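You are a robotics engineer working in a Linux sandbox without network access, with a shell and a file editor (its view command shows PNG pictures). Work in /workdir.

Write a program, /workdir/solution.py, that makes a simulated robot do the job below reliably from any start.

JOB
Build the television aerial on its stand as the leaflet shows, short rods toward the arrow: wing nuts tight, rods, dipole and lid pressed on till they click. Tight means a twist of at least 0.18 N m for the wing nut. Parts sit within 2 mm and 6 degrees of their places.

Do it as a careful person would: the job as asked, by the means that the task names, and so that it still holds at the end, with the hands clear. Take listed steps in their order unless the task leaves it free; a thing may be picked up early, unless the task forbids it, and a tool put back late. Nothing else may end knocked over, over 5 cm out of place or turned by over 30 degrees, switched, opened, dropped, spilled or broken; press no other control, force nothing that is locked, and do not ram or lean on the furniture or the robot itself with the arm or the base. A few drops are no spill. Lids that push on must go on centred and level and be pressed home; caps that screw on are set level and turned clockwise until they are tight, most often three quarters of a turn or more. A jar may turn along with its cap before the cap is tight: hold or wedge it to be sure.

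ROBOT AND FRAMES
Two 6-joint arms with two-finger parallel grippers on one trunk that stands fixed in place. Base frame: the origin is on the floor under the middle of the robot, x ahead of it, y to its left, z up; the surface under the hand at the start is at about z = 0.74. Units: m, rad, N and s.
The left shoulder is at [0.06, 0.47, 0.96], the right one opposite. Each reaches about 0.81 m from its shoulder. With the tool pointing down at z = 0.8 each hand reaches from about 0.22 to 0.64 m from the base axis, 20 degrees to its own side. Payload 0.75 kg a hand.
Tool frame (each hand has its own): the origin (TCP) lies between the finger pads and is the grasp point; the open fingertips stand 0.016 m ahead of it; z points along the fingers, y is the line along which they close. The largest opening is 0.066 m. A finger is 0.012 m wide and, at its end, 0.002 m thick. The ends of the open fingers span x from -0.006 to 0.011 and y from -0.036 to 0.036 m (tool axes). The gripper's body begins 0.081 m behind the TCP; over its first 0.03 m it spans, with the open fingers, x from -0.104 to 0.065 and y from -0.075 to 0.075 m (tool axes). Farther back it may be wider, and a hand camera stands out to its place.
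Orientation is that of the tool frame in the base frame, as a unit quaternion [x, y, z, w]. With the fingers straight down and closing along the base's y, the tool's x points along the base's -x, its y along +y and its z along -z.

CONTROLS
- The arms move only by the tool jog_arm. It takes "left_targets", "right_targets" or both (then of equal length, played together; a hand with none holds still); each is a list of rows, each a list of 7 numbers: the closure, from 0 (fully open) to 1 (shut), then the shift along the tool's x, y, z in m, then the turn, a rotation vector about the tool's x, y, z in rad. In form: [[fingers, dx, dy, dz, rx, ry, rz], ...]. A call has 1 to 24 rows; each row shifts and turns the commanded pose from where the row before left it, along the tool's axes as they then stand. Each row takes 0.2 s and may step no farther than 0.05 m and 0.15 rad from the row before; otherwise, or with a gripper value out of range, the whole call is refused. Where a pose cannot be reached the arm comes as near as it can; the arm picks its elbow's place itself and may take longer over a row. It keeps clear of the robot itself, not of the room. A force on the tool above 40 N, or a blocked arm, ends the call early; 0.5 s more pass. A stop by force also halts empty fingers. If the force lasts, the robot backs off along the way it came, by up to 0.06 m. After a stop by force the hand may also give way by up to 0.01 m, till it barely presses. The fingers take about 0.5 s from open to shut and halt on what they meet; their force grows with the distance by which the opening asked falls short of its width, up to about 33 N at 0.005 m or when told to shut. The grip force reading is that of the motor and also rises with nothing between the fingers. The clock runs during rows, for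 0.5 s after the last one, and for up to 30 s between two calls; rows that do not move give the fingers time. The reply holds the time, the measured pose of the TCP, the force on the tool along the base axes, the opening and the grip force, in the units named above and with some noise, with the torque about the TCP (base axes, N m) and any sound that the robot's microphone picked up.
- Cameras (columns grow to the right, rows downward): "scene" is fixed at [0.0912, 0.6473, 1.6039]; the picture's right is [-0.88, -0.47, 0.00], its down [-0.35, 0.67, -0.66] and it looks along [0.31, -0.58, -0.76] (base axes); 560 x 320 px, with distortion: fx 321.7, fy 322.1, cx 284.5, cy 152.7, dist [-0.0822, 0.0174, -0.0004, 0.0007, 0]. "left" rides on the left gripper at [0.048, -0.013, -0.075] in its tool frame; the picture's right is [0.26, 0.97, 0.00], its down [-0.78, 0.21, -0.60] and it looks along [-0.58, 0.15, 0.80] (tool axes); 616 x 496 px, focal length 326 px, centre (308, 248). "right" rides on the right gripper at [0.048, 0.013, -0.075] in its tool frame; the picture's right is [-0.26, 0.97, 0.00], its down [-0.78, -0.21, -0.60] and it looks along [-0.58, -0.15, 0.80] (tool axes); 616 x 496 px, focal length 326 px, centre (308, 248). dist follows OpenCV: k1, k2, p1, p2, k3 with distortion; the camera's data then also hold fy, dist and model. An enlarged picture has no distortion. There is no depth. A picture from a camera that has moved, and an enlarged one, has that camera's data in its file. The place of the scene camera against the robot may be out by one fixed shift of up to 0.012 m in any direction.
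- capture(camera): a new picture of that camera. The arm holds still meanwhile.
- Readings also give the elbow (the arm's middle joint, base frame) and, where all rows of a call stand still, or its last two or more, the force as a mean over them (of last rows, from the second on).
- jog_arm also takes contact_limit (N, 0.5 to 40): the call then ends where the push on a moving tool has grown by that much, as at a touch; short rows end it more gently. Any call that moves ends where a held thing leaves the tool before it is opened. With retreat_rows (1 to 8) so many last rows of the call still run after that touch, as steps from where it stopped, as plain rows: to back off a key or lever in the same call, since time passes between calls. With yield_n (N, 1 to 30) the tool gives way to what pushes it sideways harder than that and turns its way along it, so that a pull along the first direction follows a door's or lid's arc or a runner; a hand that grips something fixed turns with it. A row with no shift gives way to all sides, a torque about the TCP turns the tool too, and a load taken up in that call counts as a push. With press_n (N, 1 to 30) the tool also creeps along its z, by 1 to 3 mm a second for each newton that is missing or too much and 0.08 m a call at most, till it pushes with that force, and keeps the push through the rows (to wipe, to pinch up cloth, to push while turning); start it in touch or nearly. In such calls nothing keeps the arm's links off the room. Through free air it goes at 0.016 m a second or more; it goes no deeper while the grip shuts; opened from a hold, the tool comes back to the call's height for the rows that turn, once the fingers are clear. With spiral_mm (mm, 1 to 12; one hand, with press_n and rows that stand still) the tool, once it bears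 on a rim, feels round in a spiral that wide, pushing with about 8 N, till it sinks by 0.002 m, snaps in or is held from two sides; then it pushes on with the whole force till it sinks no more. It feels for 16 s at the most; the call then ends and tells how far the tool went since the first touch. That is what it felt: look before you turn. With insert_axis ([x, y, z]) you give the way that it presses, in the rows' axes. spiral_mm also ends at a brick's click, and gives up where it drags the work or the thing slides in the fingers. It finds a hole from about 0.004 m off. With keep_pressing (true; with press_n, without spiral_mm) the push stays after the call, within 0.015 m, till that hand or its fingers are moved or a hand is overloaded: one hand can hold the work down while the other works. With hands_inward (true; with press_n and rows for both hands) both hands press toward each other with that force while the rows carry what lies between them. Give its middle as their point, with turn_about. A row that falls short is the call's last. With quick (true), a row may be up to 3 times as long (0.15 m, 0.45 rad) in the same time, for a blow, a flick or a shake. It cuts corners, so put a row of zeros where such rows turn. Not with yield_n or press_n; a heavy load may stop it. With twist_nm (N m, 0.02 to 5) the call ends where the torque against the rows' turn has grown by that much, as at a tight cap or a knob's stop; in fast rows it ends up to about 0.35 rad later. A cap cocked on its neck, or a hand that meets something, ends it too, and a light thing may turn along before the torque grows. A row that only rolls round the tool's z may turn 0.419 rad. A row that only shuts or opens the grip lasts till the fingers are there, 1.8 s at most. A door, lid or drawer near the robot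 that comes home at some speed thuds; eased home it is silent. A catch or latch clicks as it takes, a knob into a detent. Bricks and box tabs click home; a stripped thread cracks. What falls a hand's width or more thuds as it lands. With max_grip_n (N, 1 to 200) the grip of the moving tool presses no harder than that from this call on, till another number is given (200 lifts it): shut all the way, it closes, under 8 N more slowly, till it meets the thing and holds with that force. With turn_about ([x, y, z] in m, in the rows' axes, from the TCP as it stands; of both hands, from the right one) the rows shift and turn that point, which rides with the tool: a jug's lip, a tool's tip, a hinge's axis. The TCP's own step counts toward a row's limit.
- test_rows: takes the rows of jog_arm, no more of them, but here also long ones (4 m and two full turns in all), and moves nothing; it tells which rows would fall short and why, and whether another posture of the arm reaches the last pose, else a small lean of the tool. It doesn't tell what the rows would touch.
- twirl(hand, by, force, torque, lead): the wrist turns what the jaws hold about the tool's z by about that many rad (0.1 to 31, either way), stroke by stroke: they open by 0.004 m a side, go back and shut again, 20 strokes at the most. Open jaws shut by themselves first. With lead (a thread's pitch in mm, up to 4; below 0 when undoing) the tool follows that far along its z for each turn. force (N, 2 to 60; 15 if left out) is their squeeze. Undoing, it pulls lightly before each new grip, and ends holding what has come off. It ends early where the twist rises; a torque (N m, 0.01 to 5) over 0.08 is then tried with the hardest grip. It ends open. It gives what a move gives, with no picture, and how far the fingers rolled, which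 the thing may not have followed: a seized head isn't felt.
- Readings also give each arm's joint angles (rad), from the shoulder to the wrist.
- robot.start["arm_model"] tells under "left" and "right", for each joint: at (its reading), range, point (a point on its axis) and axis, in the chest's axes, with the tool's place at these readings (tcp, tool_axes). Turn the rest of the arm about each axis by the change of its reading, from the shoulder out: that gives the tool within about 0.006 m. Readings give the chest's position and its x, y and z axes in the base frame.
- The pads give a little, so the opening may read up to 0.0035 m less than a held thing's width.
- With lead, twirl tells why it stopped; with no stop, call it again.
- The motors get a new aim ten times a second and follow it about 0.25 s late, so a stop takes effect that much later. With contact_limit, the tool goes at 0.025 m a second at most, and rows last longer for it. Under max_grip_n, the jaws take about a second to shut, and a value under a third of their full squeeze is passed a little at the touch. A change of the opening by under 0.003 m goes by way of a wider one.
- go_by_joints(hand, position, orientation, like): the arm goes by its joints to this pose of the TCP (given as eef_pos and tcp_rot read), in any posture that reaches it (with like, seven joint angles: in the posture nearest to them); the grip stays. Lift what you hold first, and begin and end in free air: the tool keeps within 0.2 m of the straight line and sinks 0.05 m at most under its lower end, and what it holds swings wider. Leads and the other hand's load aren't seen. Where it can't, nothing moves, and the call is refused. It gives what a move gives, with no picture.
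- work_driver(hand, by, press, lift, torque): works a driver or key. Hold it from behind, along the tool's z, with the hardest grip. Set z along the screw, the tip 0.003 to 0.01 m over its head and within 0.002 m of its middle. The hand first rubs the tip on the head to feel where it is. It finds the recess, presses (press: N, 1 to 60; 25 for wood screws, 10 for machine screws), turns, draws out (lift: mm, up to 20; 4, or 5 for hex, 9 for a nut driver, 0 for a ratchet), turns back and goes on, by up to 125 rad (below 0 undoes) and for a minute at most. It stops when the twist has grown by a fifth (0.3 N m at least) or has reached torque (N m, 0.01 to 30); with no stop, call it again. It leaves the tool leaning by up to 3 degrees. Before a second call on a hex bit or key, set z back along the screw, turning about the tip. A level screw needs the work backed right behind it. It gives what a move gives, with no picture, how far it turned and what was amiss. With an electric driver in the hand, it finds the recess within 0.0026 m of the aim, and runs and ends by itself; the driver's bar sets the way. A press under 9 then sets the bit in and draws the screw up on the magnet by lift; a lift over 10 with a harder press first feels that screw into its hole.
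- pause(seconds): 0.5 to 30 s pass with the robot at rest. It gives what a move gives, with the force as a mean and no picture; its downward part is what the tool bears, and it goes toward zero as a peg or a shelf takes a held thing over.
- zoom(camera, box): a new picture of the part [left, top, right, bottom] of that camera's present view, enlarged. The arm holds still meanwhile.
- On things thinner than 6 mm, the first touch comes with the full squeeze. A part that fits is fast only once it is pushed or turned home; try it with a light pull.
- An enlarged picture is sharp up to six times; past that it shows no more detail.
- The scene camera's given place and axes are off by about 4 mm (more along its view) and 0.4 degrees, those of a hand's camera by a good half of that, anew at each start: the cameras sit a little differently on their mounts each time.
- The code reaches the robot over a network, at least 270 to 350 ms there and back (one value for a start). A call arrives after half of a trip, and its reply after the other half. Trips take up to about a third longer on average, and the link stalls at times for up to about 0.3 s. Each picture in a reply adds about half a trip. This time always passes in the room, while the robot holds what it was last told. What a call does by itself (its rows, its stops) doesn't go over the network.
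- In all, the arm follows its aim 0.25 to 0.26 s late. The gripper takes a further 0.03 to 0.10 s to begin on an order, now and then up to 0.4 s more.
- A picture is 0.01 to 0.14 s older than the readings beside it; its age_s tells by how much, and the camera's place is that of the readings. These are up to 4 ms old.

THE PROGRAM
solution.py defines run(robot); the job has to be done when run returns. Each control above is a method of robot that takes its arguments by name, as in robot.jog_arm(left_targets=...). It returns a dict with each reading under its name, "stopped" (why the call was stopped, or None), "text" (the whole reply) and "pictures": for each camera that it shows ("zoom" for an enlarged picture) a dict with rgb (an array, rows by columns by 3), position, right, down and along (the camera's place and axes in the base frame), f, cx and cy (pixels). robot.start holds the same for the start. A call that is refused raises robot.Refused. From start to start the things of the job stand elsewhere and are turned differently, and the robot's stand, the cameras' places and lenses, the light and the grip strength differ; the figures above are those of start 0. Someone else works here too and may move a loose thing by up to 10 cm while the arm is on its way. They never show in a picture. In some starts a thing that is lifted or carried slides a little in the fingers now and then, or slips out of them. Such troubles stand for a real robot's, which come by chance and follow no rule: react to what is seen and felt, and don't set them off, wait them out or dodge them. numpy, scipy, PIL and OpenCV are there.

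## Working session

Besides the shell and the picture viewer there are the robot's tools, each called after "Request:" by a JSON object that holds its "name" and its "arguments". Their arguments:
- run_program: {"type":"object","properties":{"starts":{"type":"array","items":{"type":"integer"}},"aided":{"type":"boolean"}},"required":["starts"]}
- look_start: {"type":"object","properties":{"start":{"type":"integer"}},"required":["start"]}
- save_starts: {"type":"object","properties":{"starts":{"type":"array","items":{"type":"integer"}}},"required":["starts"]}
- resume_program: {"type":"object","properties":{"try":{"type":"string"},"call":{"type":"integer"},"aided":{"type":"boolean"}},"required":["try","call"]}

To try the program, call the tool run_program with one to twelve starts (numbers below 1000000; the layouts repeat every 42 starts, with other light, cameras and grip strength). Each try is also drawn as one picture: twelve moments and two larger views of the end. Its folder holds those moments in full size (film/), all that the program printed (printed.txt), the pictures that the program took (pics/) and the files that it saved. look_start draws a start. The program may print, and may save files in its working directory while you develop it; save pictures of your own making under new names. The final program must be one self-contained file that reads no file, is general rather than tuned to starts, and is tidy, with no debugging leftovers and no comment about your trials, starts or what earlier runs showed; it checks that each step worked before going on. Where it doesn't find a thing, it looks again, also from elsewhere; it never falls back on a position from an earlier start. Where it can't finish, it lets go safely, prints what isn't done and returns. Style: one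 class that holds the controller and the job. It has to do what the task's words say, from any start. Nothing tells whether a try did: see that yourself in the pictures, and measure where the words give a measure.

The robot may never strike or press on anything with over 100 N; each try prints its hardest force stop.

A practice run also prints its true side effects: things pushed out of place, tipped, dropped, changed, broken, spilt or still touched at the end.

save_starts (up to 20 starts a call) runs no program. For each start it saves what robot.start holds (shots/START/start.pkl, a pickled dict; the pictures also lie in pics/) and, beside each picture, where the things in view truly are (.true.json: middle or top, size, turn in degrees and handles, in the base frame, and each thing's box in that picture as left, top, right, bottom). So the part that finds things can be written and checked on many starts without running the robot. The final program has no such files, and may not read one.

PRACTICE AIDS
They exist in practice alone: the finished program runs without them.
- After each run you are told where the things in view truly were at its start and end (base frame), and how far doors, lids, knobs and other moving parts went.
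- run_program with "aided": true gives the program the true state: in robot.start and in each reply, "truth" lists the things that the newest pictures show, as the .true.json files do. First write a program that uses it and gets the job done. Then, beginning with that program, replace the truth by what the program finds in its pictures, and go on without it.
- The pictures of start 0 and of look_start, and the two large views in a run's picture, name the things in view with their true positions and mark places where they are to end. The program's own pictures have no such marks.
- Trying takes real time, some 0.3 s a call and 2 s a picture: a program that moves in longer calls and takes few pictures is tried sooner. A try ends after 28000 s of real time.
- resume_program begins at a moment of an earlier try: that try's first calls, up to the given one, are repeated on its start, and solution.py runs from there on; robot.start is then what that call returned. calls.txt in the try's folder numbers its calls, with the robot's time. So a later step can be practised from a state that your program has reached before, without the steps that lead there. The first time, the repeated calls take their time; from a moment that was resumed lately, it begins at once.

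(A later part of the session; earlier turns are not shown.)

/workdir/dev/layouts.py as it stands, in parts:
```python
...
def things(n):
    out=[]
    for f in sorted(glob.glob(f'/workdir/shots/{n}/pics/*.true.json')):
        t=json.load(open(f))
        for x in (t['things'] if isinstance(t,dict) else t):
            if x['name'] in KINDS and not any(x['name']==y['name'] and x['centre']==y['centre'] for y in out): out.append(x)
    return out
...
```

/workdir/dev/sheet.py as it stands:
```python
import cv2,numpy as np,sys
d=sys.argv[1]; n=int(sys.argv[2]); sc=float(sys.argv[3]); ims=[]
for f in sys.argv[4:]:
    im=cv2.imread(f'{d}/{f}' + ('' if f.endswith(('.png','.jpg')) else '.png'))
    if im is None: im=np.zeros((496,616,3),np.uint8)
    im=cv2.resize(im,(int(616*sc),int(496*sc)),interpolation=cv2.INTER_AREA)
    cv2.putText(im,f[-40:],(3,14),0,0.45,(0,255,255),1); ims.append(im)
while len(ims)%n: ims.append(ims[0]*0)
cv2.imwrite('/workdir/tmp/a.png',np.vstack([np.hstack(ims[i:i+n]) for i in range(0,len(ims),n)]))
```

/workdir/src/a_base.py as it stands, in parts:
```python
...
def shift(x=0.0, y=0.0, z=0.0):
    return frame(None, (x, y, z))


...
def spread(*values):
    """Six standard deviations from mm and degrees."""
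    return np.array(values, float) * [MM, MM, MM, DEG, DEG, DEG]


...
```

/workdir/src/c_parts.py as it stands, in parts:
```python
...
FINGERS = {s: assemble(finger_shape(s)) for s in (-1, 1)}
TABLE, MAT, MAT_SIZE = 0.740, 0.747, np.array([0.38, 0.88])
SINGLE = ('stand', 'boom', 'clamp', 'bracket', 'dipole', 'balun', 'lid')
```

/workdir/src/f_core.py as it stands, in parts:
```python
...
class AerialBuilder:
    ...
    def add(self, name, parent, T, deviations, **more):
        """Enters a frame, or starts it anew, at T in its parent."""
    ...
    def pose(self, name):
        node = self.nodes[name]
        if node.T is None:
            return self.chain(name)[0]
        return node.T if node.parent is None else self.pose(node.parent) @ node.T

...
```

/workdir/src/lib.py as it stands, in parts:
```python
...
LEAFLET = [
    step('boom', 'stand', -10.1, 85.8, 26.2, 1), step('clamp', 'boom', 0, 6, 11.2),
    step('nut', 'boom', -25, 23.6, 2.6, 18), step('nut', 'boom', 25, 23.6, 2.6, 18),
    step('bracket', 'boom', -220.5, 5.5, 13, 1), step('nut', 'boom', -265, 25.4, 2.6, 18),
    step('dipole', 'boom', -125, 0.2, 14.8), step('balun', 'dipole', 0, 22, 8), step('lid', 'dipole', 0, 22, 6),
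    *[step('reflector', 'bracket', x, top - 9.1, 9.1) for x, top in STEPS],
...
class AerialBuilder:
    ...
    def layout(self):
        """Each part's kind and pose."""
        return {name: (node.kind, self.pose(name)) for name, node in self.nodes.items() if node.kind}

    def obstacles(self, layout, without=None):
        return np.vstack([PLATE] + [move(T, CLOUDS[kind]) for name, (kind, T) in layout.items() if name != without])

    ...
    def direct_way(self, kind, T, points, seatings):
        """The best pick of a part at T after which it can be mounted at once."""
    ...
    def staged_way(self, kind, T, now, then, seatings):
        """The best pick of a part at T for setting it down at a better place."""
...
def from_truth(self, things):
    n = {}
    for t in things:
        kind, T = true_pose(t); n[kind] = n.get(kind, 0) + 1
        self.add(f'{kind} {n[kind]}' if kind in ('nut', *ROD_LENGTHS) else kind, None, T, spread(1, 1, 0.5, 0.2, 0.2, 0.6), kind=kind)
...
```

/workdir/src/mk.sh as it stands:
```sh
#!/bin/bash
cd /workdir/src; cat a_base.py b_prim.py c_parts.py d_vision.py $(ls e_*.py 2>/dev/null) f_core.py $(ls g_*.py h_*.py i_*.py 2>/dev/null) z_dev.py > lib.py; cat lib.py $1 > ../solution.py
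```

```bash
cd /workdir; cat src/g_plan.py; cat src/z_dev.py; cat src/tcommon.py
```

```text
    # ---- planning
    def layout(self):
        """Each part's kind and pose."""
        return {name: (node.kind, self.pose(name)) for name, node in self.nodes.items() if node.kind}

    def obstacles(self, layout, without=None):
        return np.vstack([PLATE] + [move(T, CLOUDS[kind]) for name, (kind, T) in layout.items() if name != without])

    def posture_cost(self, hand, T, width, points, rise=0.025):
        """How hard it is to work with the tool at T, come to it along the fingers and leave it upward."""
        q = inverse(hand, T, 0.04)
        cost = strain(q, T)
        if cost == np.inf or inverse(hand, lifted(T, rise), 0.02) is None or inverse(hand, backed(T, 0.05), 0.02) is None:
            return np.inf
        near = points[np.abs(points - backed(T, 0.06)[:3, 3]).max(1) < 0.17]
        room = np.inf
        for U in (T, backed(T, 0.02), backed(T, 0.045), lifted(T, rise)):
            room = min(room, hand_room(U, width, near))
            if room < 0:
                return np.inf
        if arm_room(hand, q, points) < 0.005:
            return np.inf
        return cost + 2 * max(1 - room / 0.003, 0)

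    def pick_option(self, hand, grip, kind, T, points):
        """The best way to take a part that lies at T with this grip. A small one may be turned a little by the jaws."""
        floor, best = max(lowest(SHAPES[kind], T), TABLE), None
        plain = T @ grip.G
        if lean(plain) > 53 * DEG or norm(plain[:2, 3] - SHOULDER[hand][:2]) > 0.76:
            return None
        for twist in (0, 12, -12, 24, -24) if kind in SMALL else (0,):
            cost = grip.cost + abs(twist) / 15
            tool = turned(plain, twist * DEG * UP, move(plain, PAD))
            if cost + strain(inverse(hand, tool, 0.04), tool) >= (best.cost if best else np.inf):
                continue
            own = np.vstack([points, move(T, CLOUDS[kind])])
            for gap, more in ((0.007, 0), (0.011, 0.2), (0.004, 0.8)):
                opening = min(grip.width + 2 * gap, OPENING)
                higher = max(floor + 0.0012 - fingertips_low(tool, opening), 0)
                total = cost + more + self.posture_cost(hand, lifted(tool, higher), opening, own) if higher < 0.003 else np.inf
                if total < (best.cost if best else np.inf):
                    best = Rec(cost=total, hand=hand, grip=grip, G=inv(T) @ lifted(tool, higher), opening=opening)
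                    break
        return best

    def seat_option(self, hand, G, width, step, fixture, points):
        """The cost and the seat that suit a part held so best."""
        ranked = sorted((strain(inverse(hand, fixture @ seat @ G, 0.04), fixture @ seat @ G), k) for k, seat in enumerate(step.seats))
        costs = [(self.posture_cost(hand, fixture @ step.seats[k] @ G, width + 0.007, points, step.first + 0.008), k)
                 for cost, k in ranked[:4] if cost < np.inf]
        cost, k = min(costs, default=(np.inf, 0))
        return cost, step.seats[k]

    def seatings(self, step, fixture, points):
        """The hands and grips with which a step can be done, the best first."""
        options = [Rec(hand=hand, grip=grip, cost=1.5 * self.seat_option(hand, grip.G, grip.width, step, fixture, points)[0])
                   for hand in HANDS for grip in GRIPS[step.kind] if grip.fits]
        return sorted([o for o in options if o.cost < np.inf], key=lambda o: o.cost + o.grip.cost)

    def direct_way(self, kind, T, points, seatings):
        """The best pick of a part at T after which it can be mounted at once."""
        best = None
        for seating in seatings:
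            if best and seating.cost + seating.grip.cost >= best.cost:
                break
            option = self.pick_option(seating.hand, seating.grip, kind, T, points)
            if option and (best is None or option.cost + seating.cost < best.cost):
                best = Rec(**{**vars(option), 'cost': option.cost + seating.cost, 'stage': None})
        return best

    def free_spots(self, points):
        """Places on the mat, each with its distance to the nearest thing that stands there or hangs over it."""
        spots = move(self.mat, np.array([(x, y, 0) for x in np.arange(-0.15, 0.16, 0.025) for y in np.arange(-0.4, 0.41, 0.025)]))
        spots[:, 2] = MAT
        clear = cKDTree(points[:, :2]).query(spots[:, :2])[0]
        return spots[clear > 0.022], clear[clear > 0.022]

    def staging(self, kind, hand, G, width, now, then, seatings):
        """Where to set a held part down upright so that it is easy to take up again for its step.

        now and then are the obstacles at the two times."""
        spots, clear = self.free_spots(np.vstack([now, then]))
        takers = {s.hand for s in seatings[:6]}
        stretch = {h: np.maximum(np.linalg.norm(spots[:, :2] - SHOULDER[h][:2], axis=1) - 0.5, 0) / 0.06 for h in HANDS}
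        rank = stretch[hand] ** 2 + np.min([stretch[h] for h in takers], 0) ** 2 + np.maximum(0.06 - clear, 0) / 0.02
        ease = max(lean(G) - 48 * DEG, 0)
        if ease > 13 * DEG:
            return None
        held = turned(np.eye(4), ease * unit(np.cross(G[:3, 2], -UP)), np.zeros(3)) if ease else np.eye(4)
        held = lifted(held, -lowest(SHAPES[kind], held) + lowest(SHAPES[kind], np.eye(4)))
        found = []
        for k in np.argsort(rank)[:120]:
            near = [p[np.abs(p - spots[k]).max(1) < 0.32] for p in (now, then)]
            stages = [frame(rz(a), spots[k]) for a in heading(self.mat) + np.arange(12) * 30 * DEG]
            rough = [strain(inverse(hand, S @ held @ G, 0.04), S @ held @ G)
                     + min(s.cost + strain(inverse(s.hand, S @ s.grip.G, 0.04), S @ s.grip.G) for s in seatings[:12]) for S in stages]
            for cost, S in sorted(zip(rough, stages), key=lambda item: item[0]):
                room = min(distance(SHAPES[kind], move(inv(S), p)) for p in near) if cost < np.inf else 0
                if room < 0.012 or not self.on_table(kind, S):
                    continue
                cost = self.posture_cost(hand, S @ held @ G, width + 0.008, near[0]) + (0.03 - room) / 0.01 + 0.3 * rank[k]
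                way = self.direct_way(kind, S, near[1], seatings[:12]) if cost < np.inf else None
                if way:
                    found.append(Rec(cost=cost + way.cost, T=S @ held))
                    break
            if len(found) == 6:
                break
        return min(found, key=lambda o: o.cost, default=None)

    def on_table(self, kind, T):
        """Whether a part at T has its foot on the mat and keeps off the leaflet behind it."""
        corners = move(inv(self.mat) @ T, SHAPES[kind].corners)
        foot = corners[corners[:, 2] < corners[:, 2].min() + 0.002]
        return (np.abs(foot[:, :2]) < MAT_SIZE / 2 - 0.015).all() and np.abs(corners[:, 0]).max() < MAT_SIZE[0] / 2 + 0.01

    def staged_way(self, kind, T, now, then, seatings):
        """The best pick of a part at T for setting it down at a better place."""
        picks = [self.pick_option(hand, grip, kind, T, now) for hand in HANDS for grip in GRIPS[kind] if lean(grip.G) < 61 * DEG]
        found = []
        for option in sorted(filter(None, picks), key=lambda o: o.cost + lean(o.grip.G))[:8]:
            stage = self.staging(kind, option.hand, option.grip.G, option.grip.width, now, then, seatings)
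            if stage:
                found.append(Rec(**{**vars(option), 'cost': option.cost + stage.cost + 3, 'stage': stage.T}))
            if len(found) == 2:
                break
        return min(found, key=lambda o: o.cost, default=None)

    def foresee(self, index):
        """The layout as it will be when a step's turn has come, and the pose of what that step builds on."""
        layout, used = self.layout(), set(self.mounted)
        for k in range(len(self.mounted), index):
            step = LEAFLET[k]
            name = next((n for n, (kind, _) in layout.items() if kind == step.kind and n not in used), f'{step.kind} {k}')
            used.add(name)
            layout[step.kind if step.kind in SINGLE else name] = (step.kind, layout[step.on][1] @ step.seats[0])
        return layout, layout[LEAFLET[index].on][1]

# ================= development only
import pickle, os, json, time, sys, traceback
np.set_printoptions(precision=2, suppress=True, linewidth=200)
KINDS = {'aerial stand': 'stand', 'aerial boom': 'boom', 'boom clamp': 'clamp', 'reflector bracket': 'bracket', 'balun board': 'balun', 'wing nut': 'nut',
         'folded dipole': 'dipole', 'dipole lid': 'lid', 'reflector rod': 'reflector', 'long director rod': 'red', 'medium director rod': 'yellow', 'short director rod': 'green'}
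def log(*a):
    with open('log.txt', 'a') as f: print(f'[{Spy.count}]', *a, file=f)
def mm(x): return (np.array(x) / [MM, MM, MM, DEG, DEG, DEG]).round(1)
def brief(T): return f'{(T[:3,3]*1e3).round(1)} yaw {heading(T)/DEG:.1f} up {(T[:3,2]/DEG).round(1)[:2]}'
class Spy:
    count = 0
    def __init__(s, robot): s.r = robot; s.start = robot.start; s.Refused = robot.Refused
    def __getattr__(s, name):
        f = getattr(s.r, name)
        def g(**k):
            r = f(**k); Spy.count += 1
            extra = [l for l in r['text'].split('\n') if not l.startswith(('time_s', 'left_', 'right_', 'chest', 'truth', 'left joints', 'right joints', 'stops so far'))] if name not in ('capture', 'zoom') else []
            if r.get('stopped') or extra: log('   reply', name, r.get('stopped'), [e for e in extra if e])
            with open('trace.txt', 'a') as t: print(Spy.count, name, {a: (len(v) if 'targets' in a else v) for a, v in k.items() if a not in ('like', 'position', 'orientation')}, r.get('time_s'), *[r.get(h + x) for h in HANDS if h in str(k) for x in ('_eef_pos', '_joint angles', '_force', '_ft_torque', '_gripper_width')], file=t)
            if 'truth' in r: Spy.truth = r['truth']
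            return r
        return g
def overlay(view, items):
    im = ((view.rgb[..., ::-1] / 255.) ** 0.7 * 255).astype(np.uint8).copy() if not hasattr(view, 'im') else view.im
    for shape, C, bl, col in items:
        s = samples(view, shape, C, bl, 500)
        if len(s.p):
            for x, y in np.rint(image_edges(view, C, s)[0]).astype(int): im[y, x] = col
    view.im = im
    return im
def trace_fit(self, view, name, found, good):
    if not hasattr(view, 'n'):
        view.n = Spy.count; os.makedirs('fit', exist_ok=True)
    shape = SHAPES[self.nodes[name].kind]
    C = found.C if found else inv(self.pose(view.hand + ' camera')) @ self.pose(name)
    cv2.imwrite(f'fit/{view.n:04d}.jpg', overlay(view, [(shape, C, self.blockers(view, name), (0, 255, 255) if good else (0, 0, 255))]), [1, 93])
    log('  fit', name, 'none' if not found else f'{"ok" if good else "BAD"} score {found.score:.2f} odd {found.odd:.1f} share {found.share:.2f} away {mm(found.away)}')
AerialBuilder.trace_fit = trace_fit
def checkpoint(self, tag):
    os.makedirs('state', exist_ok=True)
    d = {k: v for k, v in vars(self).items() if k != 'robot'}; d['_start'] = self.robot.start; d['_count'] = Spy.count
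    pickle.dump(d, open(f'state/{Spy.count:04d}_{tag}.pkl', 'wb')); log('CHECKPOINT', tag, 't', self.reply['time_s'], 'cpu', round(time.process_time()))
AerialBuilder.checkpoint = checkpoint
def revive(robot, path):
    d = pickle.load(open(path, 'rb')); b = AerialBuilder.__new__(AerialBuilder)
    spy = Spy(robot); spy.start = d.pop('_start'); Spy.count = d.pop('_count'); vars(b).update(d); b.robot = spy
    return b
def begin(robot):
    if robot.start.get('time_s', 1) > 0 or 'left_eef_pos' not in robot.start:
        return revive(robot, open('/workdir/src/resume.txt').read().strip())
    return AerialBuilder(Spy(robot))
def true_pose(t):
    kind = KINDS[t['name']]; c = SHAPES[kind].corners; mid = (c.min(0) + c.max(0)) / 2
    if kind == 'balun': mid[2] = 0.01
    return kind, frame(rz(t['yaw'] * DEG), t['centre']) @ shift(*-mid)
def from_truth(self, things):
    n = {}
    for t in things:
        kind, T = true_pose(t); n[kind] = n.get(kind, 0) + 1
        self.add(f'{kind} {n[kind]}' if kind in ('nut', *ROD_LENGTHS) else kind, None, T, spread(1, 1, 0.5, 0.2, 0.2, 0.6), kind=kind)
def show_truth(self, hand, *kinds, above=0.):
    r = self.robot.capture(camera='scene')
    for t in (r['truth']['things'] if isinstance(r['truth'], dict) else r['truth']):
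        if KINDS.get(t['name']) in kinds and t['centre'][2] > above: log('   TRUTH', {k: v for k, v in t.items() if k not in ('box', 'size')})

def state(b, hand, tag=''):
    r = b.reply
    log(tag, 'F', r[hand + '_force'], 'M', r[hand + '_ft_torque'], 'w', r[hand + '_gripper_width'], r[hand + '_gripper_force'], 'lag', ((b.q[hand] - b.aim[hand]) * 1e3).round(0), 'tool', (b.pose(hand)[:3, 3] * 1e3).round(1))
def grip_pose(p, yaw, pitch=0., roll=0.):
    R = tool_axes(yaw, pitch, roll); return frame(R, np.array(p) * MM - R @ PAD)
def lifted(T, z): return shift(z=z) @ T
def backed(T, d): return T @ shift(z=-d)
def goto(b, h, T, height=0.97):
    for U in (b.pose(h), T):
        for k in np.linspace(1, 0, 11):
            q = b.joints_for(h, shift(z=max(height - U[2, 3], 0) * k) @ U)
            if q is not None: break
        if norm(q - b.q[h]) > 0.03: b.swing(h, q)
    b.swing(h, b.joints_for(h, T))
def settle(b, h, goal, tol=0.6, n=3):
    for k in range(n):
        e = (goal()[:3, 3] - b.pose(h)[:3, 3]) / MM
        log('   settle', e.round(1), mm(offset(b.pose(h), goal()))[3:])
        if norm(e[:2]) < tol: return
        b.glide(h, shift(z=-max(e[2], 0) * MM) @ goal())
def pick(b, h, name, G, width, gap=0.016, grip=200):
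    b.loosen(name, spread(2, 2, 0.5, 0.3, 0.3, 2))
    if b.closure[h] > 0: b.set_fingers(h, OPENING)
    goto(b, h, backed(b.pose(name) @ G, 0.07)); b.locate(b.picture(h), name)
    b.glide(h, backed(b.pose(name) @ G, 0.025)); b.locate(b.picture(h), name)
    b.glide(h, backed(b.pose(name) @ G, 0.012), closure=1 - (width + gap) / OPENING)
    b.glide(h, b.pose(name) @ G); log('grasp error', mm(offset(b.pose(name) @ G, b.pose(h))))
    b.set_fingers(h, 0, max_grip_n=grip); state(b, h, 'gripped')
    b.attach(name, h); b.loosen(name, spread(1.5, 1.5, 1.5, 2, 2, 2))
    b.glide(h, lifted(b.pose(h), 0.04)); state(b, h, 'lifted'); b.locate(b.picture(h), name)
    log('in hand', mm(offset(G, inv(b.nodes[name].T))), mm(b.doubt(name, h)))
def push(b, h, force):
    T = b.pose(h); J = jacobian(h, b.q[h])
    dq = J[:3].T @ (T[:3, :3].T @ force) / STIFFNESS
    b.call('jog_arm', **b.rows(h, [b.aim[h] + dq / 2, b.aim[h] + dq, b.aim[h] + dq]))
def hover(b, h, name, base, rel, first, others=()):
    goal = lambda z=0.: lifted(b.pose(base) @ rel, z) @ inv(b.nodes[name].T)
    b.loosen('stand', spread(1, 1, 0.3, 0.1, 0.1, 0.3))
    goto(b, h, goal(first + 0.04))
    b.loosen(name, spread(.5, .5, .5, 1, 1, 1))
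    for z in (first + 0.015, first + 0.004):
        v = b.picture(h)
        for n in (name, base, *others): b.locate(v, n)
        b.glide(h, goal(z))
    v = b.picture(h)
    for n in (name, base, *others): b.locate(v, n)
    settle(b, h, lambda: goal(first + 0.003))
    log('doubt', mm(b.doubt(name, base)))
    return goal
def where(b, name, base, rel): return mm(offset(b.pose(base) @ rel, b.pose(name)))
def place(b, h, name, base, rel, first, others=(), width=0.015, forces=(5,), release=True):
    goal = hover(b, h, name, base, rel, first, others)
    for z in np.arange(first - 0.002, -0.0045, -0.004):
        b.glide(h, goal(z)); state(b, h, f'z {z*1e3:.0f} at {where(b, name, base, rel)}')
        if b.reply[h + '_force'][2] > 12: break
    for f in forces:
        push(b, h, -f * UP); state(b, h, f'push {f} at {where(b, name, base, rel)}')
    if release: let_go(b, h, name, base, rel, others, width)
def let_go(b, h, name, base, rel, others, width):
    b.call('jog_arm', **b.rows(h, [b.q[h] - SAG]))
    b.attach(name, base); b.loosen(name, spread(1, 1, 2, 2, 2, 2))
    b.set_fingers(h, width + 0.01)
    b.glide(h, lifted(b.pose(h), 0.03)); b.set_fingers(h, OPENING)
    v = b.picture(h)
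    for n in (base, *others, name): b.locate(v, n)
    log('placed', name, where(b, name, base, rel), mm(b.doubt(name, base)))
def start(robot):
    b = begin(robot)
    if 'stand' not in b.nodes:
        t = robot.start['truth']; from_truth(b, t['things'] if isinstance(t, dict) else t)
        for hh in HANDS: b.swing(hh, inverse(hh, frame(tool_axes(0), [0.35, 0.42 * SIDE[hh], 1.05])))
    return b
```

```bash
cd /workdir; cat src/t6.py; cat src/t7.py; cat src/t8.py; cat dev/layouts.py; cat src/sheet.py; ls runs; ls shots/0 shots/0/pics; ls tmp | head -50
```

```text
exec(open('/workdir/src/tcommon.py').read())
def wiggle(b, h, radius=0.0015, n=8, sink=0.0):
    J = np.diag([1, 1, 1, 0.01, 0.01, 0.01]) @ adjoint(shift(*PAD)) @ jacobian(h, b.q[h]); R = b.pose(h)[:3, :3]
    path = []
    for k in range(n + 1):
        a = 2 * np.pi * k / (n - 1); d = np.array([np.cos(a), np.sin(a), 0]) * radius * (k < n) - UP * sink * min(1, (k + 1) / 3)
        path.append(b.q[h] + np.insert(np.linalg.lstsq(np.delete(J, 1, 1), np.r_[R.T @ d, 0, 0, 0], rcond=None)[0], 1, 0))
    b.follow(h, path)
def stroke(b, h, A, angle, sink, closure=None, **o):
    T = b.pose(h); n = int(np.ceil(abs(angle) / 0.14))
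    path = [b.joints_for(h, A @ frame(rz(-angle * k / n), (0, 0, -sink * k / n)) @ inv(A) @ T) for k in range(1, n + 1)]
    turns = np.array(path)[:, 1] - b.q[h][1]
    if np.abs(turns).max() < 0.03:
        out = []
        for q, amount in zip(path, turns):
            J = np.diag([1, 1, 1, 0.01, 0.01, 0.01]) @ adjoint(shift(*PAD)) @ jacobian(h, q)
            out.append(q + amount * np.insert(np.linalg.lstsq(np.delete(J, 1, 1), J[:, 1], rcond=None)[0], 1, -1))
        path = out
    q0, a0 = b.q[h].copy(), b.aim[h].copy(); aims = b.aims_along(h, path)
    ok = b.follow(h, path, closure, **o)
    log('turns', np.abs(turns).max().round(3), len(aims), 'dq wanted', ((path[-1] - q0) * 1e3).round(0), 'daim', ((aims[-1] - a0) * 1e3).round(0), ((b.aim[h] - a0) * 1e3).round(0), 'dq', ((b.q[h] - q0) * 1e3).round(0))
    return ok
def run(robot):
    b = start(robot); h = 'left'
    if not hasattr(b, 'stage'):
        pick(b, h, 'boom', grip_pose([13, 0, 8], 0.), 0.015)
        place(b, h, 'boom', 'stand', shift(-0.0101, 0, 0.0858), 0.0262); b.tie('boom', 'stand', shift(-0.0101, 0, 0.0858), spread(.4, .4, .2, .5, .2, .6))
        pick(b, h, 'clamp', grip_pose([0, 0, 8], 0.), 0.022)
        place(b, h, 'clamp', 'boom', shift(0, 0, 0.006), 0.0112, ('stand',), 0.022); b.stage = 1; b.checkpoint('clamp')
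        pick(b, h, 'nut 2', grip_pose([0, 0, 11], np.pi / 2), 0.032); b.checkpoint('nut held')
        best = min(np.arange(0, 6.28, 0.05), key=lambda a: abs(((q := b.joints_for(h, b.pose('boom') @ frame(rz(a), (-0.025, 0, 0.024)) @ inv(b.nodes['nut 2'].T))) is None) * 100 or q[5] - 1.6))
        b.rel = frame(rz(best), (-0.025, 0, 0.018))
        goal = hover(b, h, 'nut 2', 'boom', b.rel, 0.0072, ('clamp', 'stand')); b.checkpoint('hover')
        b.glide(h, goal(0.005)); state(b, h, f'down {where(b, "nut 2", "boom", b.rel)}'); show_truth(b, h, 'nut')
        wiggle(b, h, sink=0.002); state(b, h, f'wiggled {where(b, "nut 2", "boom", b.rel)}'); show_truth(b, h, 'nut')
        b.loosen('nut 2', spread(1, 1, 1, 3, 3, 3)); v = b.picture(h)
        for n in ('clamp', 'boom', 'nut 2'): b.locate(v, n)
        log('at', where(b, 'nut 2', 'boom', b.rel)); b.checkpoint('nut set')
    A = b.pose('boom') @ shift(-0.025, 0, 0.018)
    for k in range(3):
        log('q', b.q[h])
        ok = stroke(b, h, A, np.pi, 0.001, twist_nm=0.25); state(b, h, f'stroke {k} {ok}')
        T = b.pose(h)
        b.set_fingers(h, 0.05); stroke(b, h, A, -np.pi, 0.0); state(b, h, 'back')
        b.set_fingers(h, 0); state(b, h, 'gripped')
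    b.picture(h)
exec(open('/workdir/src/tcommon.py').read())
def wiggle(b, h, radius=0.0015, n=8, sink=0.0):
    J = np.diag([1, 1, 1, 0.01, 0.01, 0.01]) @ adjoint(shift(*PAD)) @ jacobian(h, b.q[h]); R = b.pose(h)[:3, :3]
    path = []
    for k in range(n + 1):
        a = 2 * np.pi * k / (n - 1); d = np.array([np.cos(a), np.sin(a), 0]) * radius * (k < n) - UP * sink * min(1, (k + 1) / 3)
        path.append(b.q[h] + np.insert(np.linalg.lstsq(np.delete(J, 1, 1), np.r_[R.T @ d, 0, 0, 0], rcond=None)[0], 1, 0))
    b.follow(h, path)

def frozen(b, h, path, limit=0.03):
    turns = np.array(path)[:, 1] - b.q[h][1]
    if np.abs(turns).max() > limit: return path
    out = []
    for q, amount in zip(path, turns):
        J = np.diag([1, 1, 1, 0.01, 0.01, 0.01]) @ adjoint(shift(*PAD)) @ jacobian(h, q)
        out.append(q + amount * np.insert(np.linalg.lstsq(np.delete(J, 1, 1), J[:, 1], rcond=None)[0], 1, -1))
    return out
def stroke(b, h, A, G, a0, a1, z0, z1, closure=None, **o):
    n = int(np.ceil(abs(a1 - a0) / 0.145)); at = lambda s: A @ frame(rz(a0 + s * (a1 - a0)), (0, 0, z0 + s * (z1 - z0))) @ G
    path = [b.joints_for(h, at(k / n)) for k in range(1, n + 1)]
    path = frozen(b, h, path); path[0] = b.q[h] + np.clip(path[0] - b.q[h], -0.1, 0.1)
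    ok = b.follow(h, path, closure, **o); log('   off', mm(offset(at(1), b.pose(h))))
    return ok
def run(robot):
    b = start(robot); h = 'left'; nut = 'nut 2'
    T = lambda: show_truth(b, h, 'nut', above=0.8)
    if not hasattr(b, 'rel'):
        G = grip_pose([0, 0, 5], np.pi)
        pick(b, h, nut, grip_pose([0, 0, 5], 0. if b.joints_for(h, b.pose(nut) @ grip_pose([0, 0, 5], 0.)) is not None else np.pi), 0.0145); b.checkpoint('nut held')
        best = min(np.arange(0, 6.28, 0.05), key=lambda a: abs(((q := b.joints_for(h, b.pose('boom') @ frame(rz(a), (-0.025, 0, 0.024)) @ inv(b.nodes[nut].T))) is None) * 100 or q[5] - 1.6))
        b.rel = frame(rz(best), (-0.025, 0, 0.018))
        goal = hover(b, h, nut, 'boom', b.rel, 0.0072, ('clamp', 'stand')); b.checkpoint('hover')
        b.glide(h, goal(0.005)); state(b, h, f'down {where(b, nut, "boom", b.rel)}'); T()
        wiggle(b, h, sink=0.002); state(b, h, f'wiggled {where(b, nut, "boom", b.rel)}'); T()
        b.loosen(nut, spread(1, 1, 1, 3, 3, 3)); v = b.picture(h)
        for n in ('clamp', 'boom', nut): b.locate(v, n)
        log('at', where(b, nut, 'boom', b.rel)); b.checkpoint('nut set')
    A = b.pose('boom') @ b.rel; G = inv(b.nodes[nut].T); z = 0.005
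    for k in range(14):
        ok = stroke(b, h, A, G, 0, -np.pi, z, max(z - 0.0005, 0), twist_nm=0.25); state(b, h, f'stroke {k} {ok}'); T()
        if not ok: break
        z = max(z - 0.0005, 0)
        if k == 0: G = grip_pose([0, 0, 6], round(heading(G @ inv(frame(DOWN))) / np.pi) * np.pi)
        b.set_fingers(h, 0.042); stroke(b, h, A, G, -np.pi, 0, z, z); b.set_fingers(h, 0); state(b, h, 'gripped')
        if b.width(h) < 0.005: break
    b.picture(h); b.checkpoint('end')
exec(open('/workdir/src/tcommon.py').read())
def wiggle(b, h, radius=0.0015, n=8, sink=0.0):
    J = np.diag([1, 1, 1, 0.01, 0.01, 0.01]) @ adjoint(shift(*PAD)) @ jacobian(h, b.q[h]); R = b.pose(h)[:3, :3]
    path = []
    for k in range(n + 1):
        a = 2 * np.pi * k / (n - 1); d = np.array([np.cos(a), np.sin(a), 0]) * radius * (k < n) - UP * sink * min(1, (k + 1) / 3)
        path.append(b.q[h] + np.insert(np.linalg.lstsq(np.delete(J, 1, 1), np.r_[R.T @ d, 0, 0, 0], rcond=None)[0], 1, 0))
    b.follow(h, path)

def frozen(b, h, path, limit=0.03):
    turns = np.array(path)[:, 1] - b.q[h][1]
    if np.abs(turns).max() > limit: return path
    out = []
    for q, amount in zip(path, turns):
        J = np.diag([1, 1, 1, 0.01, 0.01, 0.01]) @ adjoint(shift(*PAD)) @ jacobian(h, q)
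        out.append(q + amount * np.insert(np.linalg.lstsq(np.delete(J, 1, 1), J[:, 1], rcond=None)[0], 1, -1))
    return out
def stroke(b, h, A, G, a0, a1, z0, z1, closure=None, **o):
    n = int(np.ceil(abs(a1 - a0) / 0.145)); at = lambda s: A @ frame(rz(a0 + s * (a1 - a0)), (0, 0, z0 + s * (z1 - z0))) @ G
    path = [b.joints_for(h, at(k / n)) for k in range(1, n + 1)]
    path = frozen(b, h, path); path[0] = b.q[h] + np.clip(path[0] - b.q[h], -0.1, 0.1)
    ok = b.follow(h, path, closure, **o); log('   off', mm(offset(at(1), b.pose(h))))
    return ok

def run(robot):
    b = start(robot); h = 'left'; nut = 'nut 2'
    T = lambda: show_truth(b, h, 'nut', 'stand', above=0.8)
    for k in range(14):
        a = b.aim[h] - [0, 0, 0, 0, 0, 0.03 if k < 6 else 0.2]
        b.call('jog_arm', **b.rows(h, [(a + b.aim[h]) / 2, a, a, a, a])); state(b, h, f'turn {k} roll {b.q[h][5]:.3f}'); T()
        if b.reply['stopped']: break
exec(open('/workdir/src/lib.py').read())
import glob
COL={'stand':(90,90,90),'boom':(200,200,200),'clamp':(0,200,220),'nut':(255,0,255),'bracket':(0,0,0),'dipole':(255,255,255),'balun':(0,120,0),'lid':(0,128,255),'reflector':(120,60,60),'red':(0,0,255),'yellow':(0,255,255),'green':(0,255,0)}
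def things(n):
    out=[]
    for f in sorted(glob.glob(f'/workdir/shots/{n}/pics/*.true.json')):
        t=json.load(open(f))
        for x in (t['things'] if isinstance(t,dict) else t):
            if x['name'] in KINDS and not any(x['name']==y['name'] and x['centre']==y['centre'] for y in out): out.append(x)
    return out
if __name__=='__main__':
    ims=[]
    for n in range(20):
        im=np.full((190,430,3),(170,150,130),np.uint8); px=lambda p:np.c_[215-p[:,1]*300,245-p[:,0]*300].astype(np.int32)
        for s in (1,-1):
            for r in (0.59,0.72): cv2.circle(im,tuple(px(np.array([[0.06,0.47*s]]))[0].tolist()),int(r*300),(140,120,100),1)
        for t in things(n):
            k,T=true_pose(t)
            for s in SHAPES[k].solids: cv2.fillConvexPoly(im,cv2.convexHull(px(move(T,s.corners))),COL[k])
            if t['tilt']>4: print(n,k,t['tilt'],t['centre'],t['foot_top_z'],end=' | '); cv2.circle(im,tuple(px(T[None,:3,3])[0].tolist()),9,(255,0,0),1)
        cv2.putText(im,str(n),(3,15),0,.5,(0,0,0),1); ims.append(im)
    cv2.imwrite('/workdir/tmp/a.png',np.vstack([np.hstack(ims[i:i+4]) for i in range(0,20,4)]))
import sys,glob,cv2,numpy as np,os
# sheet.py run cols scale names...
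run=glob.glob(f'/workdir/runs/{sys.argv[1]}*')[0]; n=int(sys.argv[2]); sc=float(sys.argv[3]); fs=[]
for a in sys.argv[4:]:
    if a=='fit': fs+=sorted(glob.glob(run+'/fit/*.jpg'))
    elif '-' in a and a.replace('-','').isdigit():
        lo,hi=map(int,a.split('-')); fs+=[f for f in sorted(glob.glob(run+'/fit/*.jpg')) if lo<=int(os.path.basename(f)[:4])<=hi]
    elif a.isdigit(): fs.append(f'{run}/fit/{int(a):04d}.jpg')
    else: fs+=sorted(glob.glob(run+'/'+a))
ims=[]
for f in fs:
    im=cv2.imread(f)
    if im is None: print('missing',f); continue
    im=cv2.resize(im,(int(616*sc),int(496*sc)),interpolation=cv2.INTER_AREA if sc<1 else cv2.INTER_CUBIC); cv2.putText(im,os.path.basename(f)[:-4],(4,im.shape[0]-6),0,.5,(0,255,0),1); ims.append(im)
while len(ims)%n: ims.append(ims[0]*0)
cv2.imwrite('/workdir/tmp/a.png',np.vstack([np.hstack(ims[i:i+n]) for i in range(0,len(ims),n)]))
002_start1
003_start1
004_start1
005_start1
006_start1
007_start1
008_start1
009_start1
009_start2
010_start1
010_start2
010_start3
010_start4
011_start2
012_start2
013_start1
013_start2
013_start3
013_start4
014_start2
014_start5
015_start2
015_start5
016_start2
017_start2
018_start2
019_start2
020_start2
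021_start2
022_start2
023_start2
023_start5
shots/0:
pics
start.pkl

shots/0/pics:
000_left.json
000_left.png
000_left.true.json
000_right.json
000_right.png
000_right.true.json
000_scene.json
000_scene.png
000_scene.true.json
a.png
an.py
m1.pkl
m3.pkl
scenes.png
```

Request:
{"name": "look_start", "arguments": {"start": 2}}

```text
time_s: 0.0
left_eef_pos: [0.3518, 0.2263, 1.0323]
left_tcp_rot: [0.001, 1.0, 0.004, -0.003]
left_force: [-0.1, 0.5, -0.6]
left_ft_torque: [-0.03, 0.0, 0.0]
left_gripper_width: 0.0658
left_gripper_force: 0.1
left_joint angles: [0.696, 0.079, 0.0, 1.566, 0.0, 1.508, 0.695]
left_elbow: [0.1249, 0.4165, 1.2568]
right_eef_pos: [0.3451, -0.0762, 0.9641]
right_tcp_rot: [0.0, 1.0, -0.006, -0.003]
right_force: [-0.1, 0.0, 0.9]
right_ft_torque: [0.05, 0.01, 0.03]
right_gripper_width: 0.0662
right_gripper_force: 0.0
right_joint angles: [0.944, 0.478, 0.0, 1.21, -0.002, 1.468, 0.944]
right_elbow: [0.1709, -0.3145, 1.1995]
chest position: [-0.0001, 0.0001, 0.96]
chest axes: [[1.0, 0.0, 0.0], [0.0, 1.0, 0.0], [0.0, 0.0, 1.0]]
pictures: runs/024_start2/pics/000_scene.png, runs/024_start2/pics/000_right.png, runs/024_start2/pics/000_left.png
```

View /workdir/runs/024_start2/pics/000_scene.png

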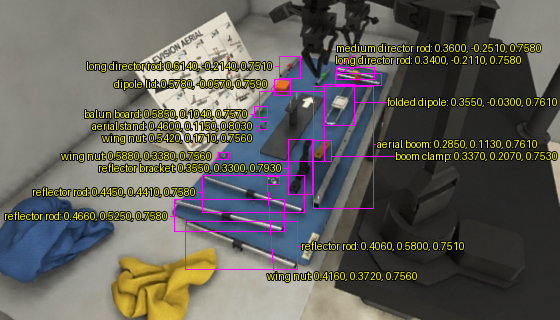

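```bash
cd /workdir; ./src/mk.sh t9.py; rm -f tmp/a.png; python dev/layouts.py; cat shots/2/pics/000_scene.true.json | head -c 1500
```

```text
0 nut 90 [0.391, 0.447, 0.747] [0.734, 0.76] | 1 reflector 90 [0.44, 0.486, 0.747] [0.74, 0.754] | 7 nut 90 [0.542, 0.537, 0.747] [0.734, 0.76] | 10 nut 42 [0.286, 0.152, 0.752] [0.734, 0.77] | 10 nut 90 [0.276, 0.06, 0.747] [0.734, 0.76] | 11 red 11 [0.505, -0.334, 0.756] [0.729, 0.784] | 13 nut 14 [0.481, 0.584, 0.751] [0.738, 0.764] | 16 red 11 [0.665, -0.474, 0.756] [0.729, 0.784] | 16 yellow 12 [0.661, -0.327, 0.756] [0.729, 0.783] | 19 clamp 20 [0.295, 0.205, 0.749] [0.74, 0.759] | {"time_s": 0.0, "things": [{"name": "aerial stand", "centre": [0.46, 0.115, 0.803], "size": [0.34, 0.085, 0.112], "yaw": -90.0, "tilt": 0, "foot_top_z": [0.747, 0.859], "box": [259, 91, 324, 161]}, {"name": "aerial boom", "centre": [0.285, 0.113, 0.761], "size": [0.585, 0.015, 0.028], "yaw": -90.0, "tilt": 0, "foot_top_z": [0.747, 0.775], "box": [313, 86, 373, 208]}, {"name": "boom clamp", "centre": [0.337, 0.207, 0.753], "size": [0.076, 0.022, 0.012], "yaw": -95.0, "tilt": 0, "foot_top_z": [0.747, 0.759], "box": [313, 140, 331, 161]}, {"name": "reflector bracket", "centre": [0.355, 0.33, 0.793], "size": [0.111, 0.022, 0.093], "yaw": -90.0, "tilt": 0, "foot_top_z": [0.747, 0.84], "box": [288, 139, 312, 194]}, {"name": "balun board", "centre": [0.585, 0.104, 0.757], "size": [0.028, 0.038, 0.02], "yaw": -14.0, "tilt": 0, "foot_top_z": [0.747, 0.767], "box": [254, 106, 267, 117]}, {"name": "wing nut", "centre": [0.542, 0.171, 0.756], "size": [0.032, 0.015, 0.019], "yaw": -105.0, "tilt": 0, "foot_top_z": [0.747, 0.766], "box": [259, 121, 267, 129]}, {"name": "wing nut", "centre": [0.588, 0.338, 0.756], "size": [0.032, 0.015, 0.019], "yaw": 28.0, "tilt":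 0, "foot_top_z": [0.747, 0.766], "box": [218, 152, 228, 159]}, {"name": "wing nut", "centre": [0.416, 0.372, 0.756], "size": [0.032, 0.015, 0.019], "yaw": 33.0, "tilt": 0, "foot_top_z": [0.747, 0.766], "box": [267, 176, 279, 184]}, {"name": "folded dipole", "centre": [0.355, -0.03, 0.761], "size": [0.044, 0.257, 0.028], "yaw": 0.0
```

View /workdir/tmp/a.png

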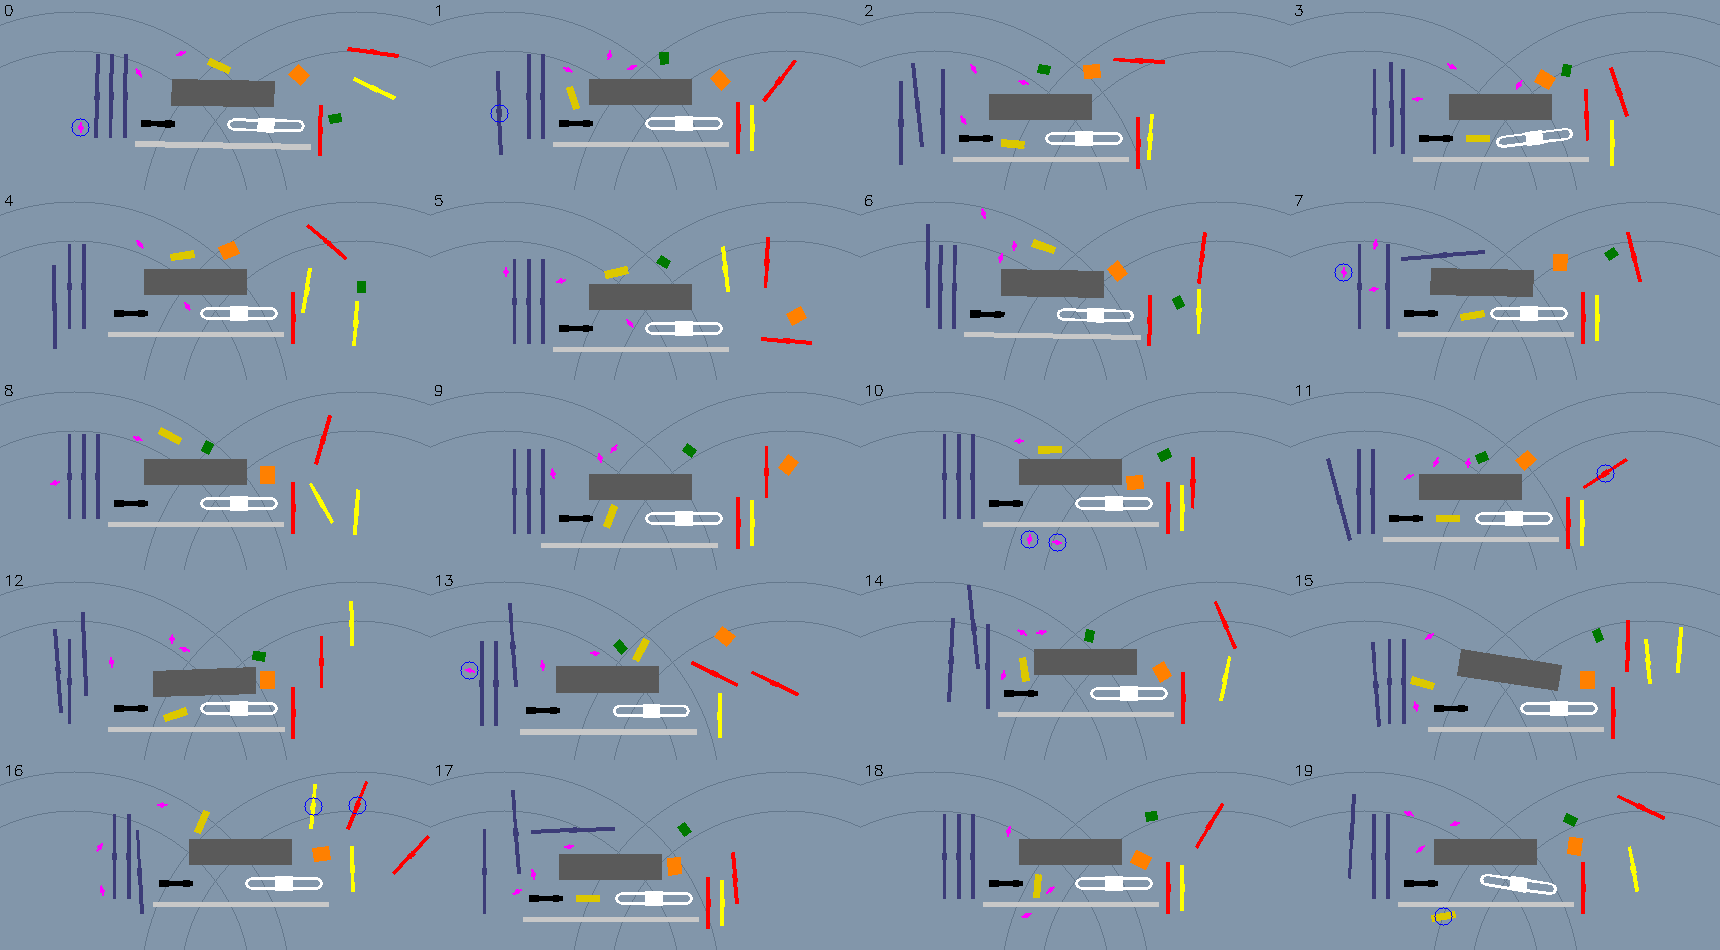

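```bash
cd /workdir; sed -i 's/np.array(\[0.38, 0.88\])/np.array([0.36, 0.89])/' src/c_parts.py; ./src/mk.sh t9.py
for r in 010 013; do for d in runs/${r}_*; do echo $d $(stat -c '%y' $d/log.txt $d/printed.txt $d/pics/000_scene.png 2>/dev/null| cut -c12-19) $(ls -tr $d/fit | head -1 | xargs -I{} stat -c '%y' $d/fit/{} | cut -c12-19); done; done
cat > dev/p1.py <<'E'
import sys
exec(open('/workdir/dev/layouts.py').read().split("if __name__")[0])
def fake(n):
    b=AerialBuilder.__new__(AerialBuilder); b.nodes={}; b.P=np.zeros((0,0)); from_truth(b,things(n)); b.mounted=[]
    S=b.pose('stand'); b.mat=shift(S[0,3]-0.03,S[1,3]-0.01,MAT); return b
for n in map(int,sys.argv[1:]):
    b=fake(n); t0=time.process_time(); out=[]
    for step in LEAFLET:
        t1=time.process_time()
        names=[k for k,v in b.nodes.items() if v.kind==step.kind and k not in b.mounted]
        L=b.layout(); fixture=L[step.on][1] if step.on in L else None
        if fixture is None: b.mounted.append('x'); continue
        seatings=b.seatings(step,fixture,b.obstacles({k:v for k,v in L.items() if k not in names or len(names)>1}))
        ways=[(b.direct_way(step.kind,L[k][1],b.obstacles(L,k),seatings),k) for k in names]
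        ways=[w for w in ways if w[0]]
        if not ways or min(w[0].cost for w in ways)>9:
            ways+=[(b.staged_way(step.kind,L[k][1],b.obstacles(L,k),b.obstacles(L,k),seatings),k) for k in names]; ways=[w for w in ways if w[0]]
        if ways:
            w,k=min(ways,key=lambda w:w[0].cost); out.append(f'{step.kind[:4]} {w.hand[0]}{"S" if w.stage is not None else ""} {w.cost:.1f}')
        else:
            k=names[0] if names else f'{step.kind} x{len(b.mounted)}'; out.append(f'{step.kind[:4]} '+('NONE' if names else '-')+f'({seatings[0].hand[0]}{seatings[0].cost:.1f})' if seatings else f'{step.kind} NOSEAT')
        if time.process_time()-t1>3: out[-1]+=f'[{time.process_time()-t1:.0f}s]'
        b.add(step.kind if step.kind in SINGLE else k,None,fixture@step.seats[0],spread(1,1,1,1,1,1),kind=step.kind); b.mounted.append(k)
    print(n,f'{time.process_time()-t0:.0f}s',' | '.join(out),flush=True)
E
export OMP_NUM_THREADS=1 OPENBLAS_NUM_THREADS=1; (timeout 500 python dev/p1.py 0 1 2 3 4 5 6 7 8 9 > tmp/p1a.txt 2>&1 & timeout 500 python dev/p1.py 10 11 12 13 14 15 16 17 18 19 > tmp/p1b.txt 2>&1; wait); cat tmp/p1a.txt tmp/p1b.txt
```

```text
runs/010_start1 18:08:45 00:00:00
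runs/010_start2 18:08:44 00:00:00
runs/010_start3 18:08:49 00:00:00
runs/010_start4 18:08:44 00:00:00
runs/013_start1 18:30:43 00:00:00
runs/013_start2 18:30:43 00:00:00
runs/013_start3 18:30:42 00:00:00
runs/013_start4 18:30:43 00:00:00
Traceback (most recent call last):
  File "/workdir/dev/p1.py", line 17, in <module>
    ways+=[(b.staged_way(step.kind,L[k][1],b.obstacles(L,k),b.obstacles(L,k),seatings),k) for k in names]; ways=[w for w in ways if w[0]]
            ~~~~~~~~~~~~^^^^^^^^^^^^^^^^^^^^^^^^^^^^^^^^^^^^^^^^^^^^^^^^^^^^^^^^^^^^^^
  File "<string>", line 1046, in staged_way
  File "<string>", line 1010, in staging
ValueError: zero-size array to reduction operation minimum which has no identity
10 14s boom l 4.2 | clam NONE(l1.6) | nut l 1.3 | nut l 3.0 | brac l 0.1 | nut l 0.0 | dipo rS 5.7 | balu rS 4.2 | lid rS 6.2 | refl l 2.5 | refl l 2.5 | refl l 3.3 | red rS 3.9 | red r 1.6 | yell r 0.5 | yell -(r0.1) | gree -(r0.0) | gree -(r0.0)
11 23s boom l 0.0 | clam l 0.0 | nut l 1.0 | nut lS 5.4[6s] | brac l 0.1 | nut lS 8.2 | dipo l 1.1 | balu l 6.6 | lid NONE(l0.0) | refl l 2.5 | refl l 2.0 | refl l 3.3 | red rS 3.1[3s] | red r 4.1 | yell r 2.3 | yell -(r0.3) | gree -(r0.0) | gree -(r0.0)
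12 30s boom l 0.5 | clam l 0.7 | nut l 0.8 | nut l 1.2 | brac lS 3.9 | nut lS 5.2 | dipo r 1.1 | balu r 6.9 | lid NONE(r0.0) | refl lS 5.6[4s] | refl lS 5.0 | refl lS 3.0 | red r 0.5 | red rS 5.6[5s] | yell rS 3.2 | yell -(l0.0) | gree -(l0.0) | gree -(l0.0)
13 19s boom l 0.0 | clam NONE(l0.0) | nut l 0.0 | nut l 0.7 | brac l 0.1 | nut l 3.2 | dipo l 0.8 | balu l 2.5 | lid rS 3.7 | refl l 2.5 | refl l 2.0 | refl l 2.0 | red rS 3.1[3s] | red r 4.5 | yell r 2.6 | yell -(r0.3) | gree -(r0.0) | gree -(r0.0)
Traceback (most recent call last):
  File "/workdir/dev/p1.py", line 17, in <module>
    ways+=[(b.staged_way(step.kind,L[k][1],b.obstacles(L,k),b.obstacles(L,k),seatings),k) for k in names]; ways=[w for w in ways if w[0]]
            ~~~~~~~~~~~~^^^^^^^^^^^^^^^^^^^^^^^^^^^^^^^^^^^^^^^^^^^^^^^^^^^^^^^^^^^^^^
  File "<string>", line 1046, in staged_way
  File "<string>", line 1010, in staging
ValueError: zero-size array to reduction operation minimum which has no identityls: cannot access 'runs/010_start1/fit': No such file or directory
ls: cannot access 'runs/010_start2/fit': No such file or directory
ls: cannot access 'runs/010_start3/fit': No such file or directory
ls: cannot access 'runs/010_start4/fit': No such file or directory
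ls: cannot access 'runs/013_start1/fit': No such file or directory
ls: cannot access 'runs/013_start2/fit': No such file or directory
ls: cannot access 'runs/013_start3/fit': No such file or directory
ls: cannot access 'runs/013_start4/fit': No such file or directory
```

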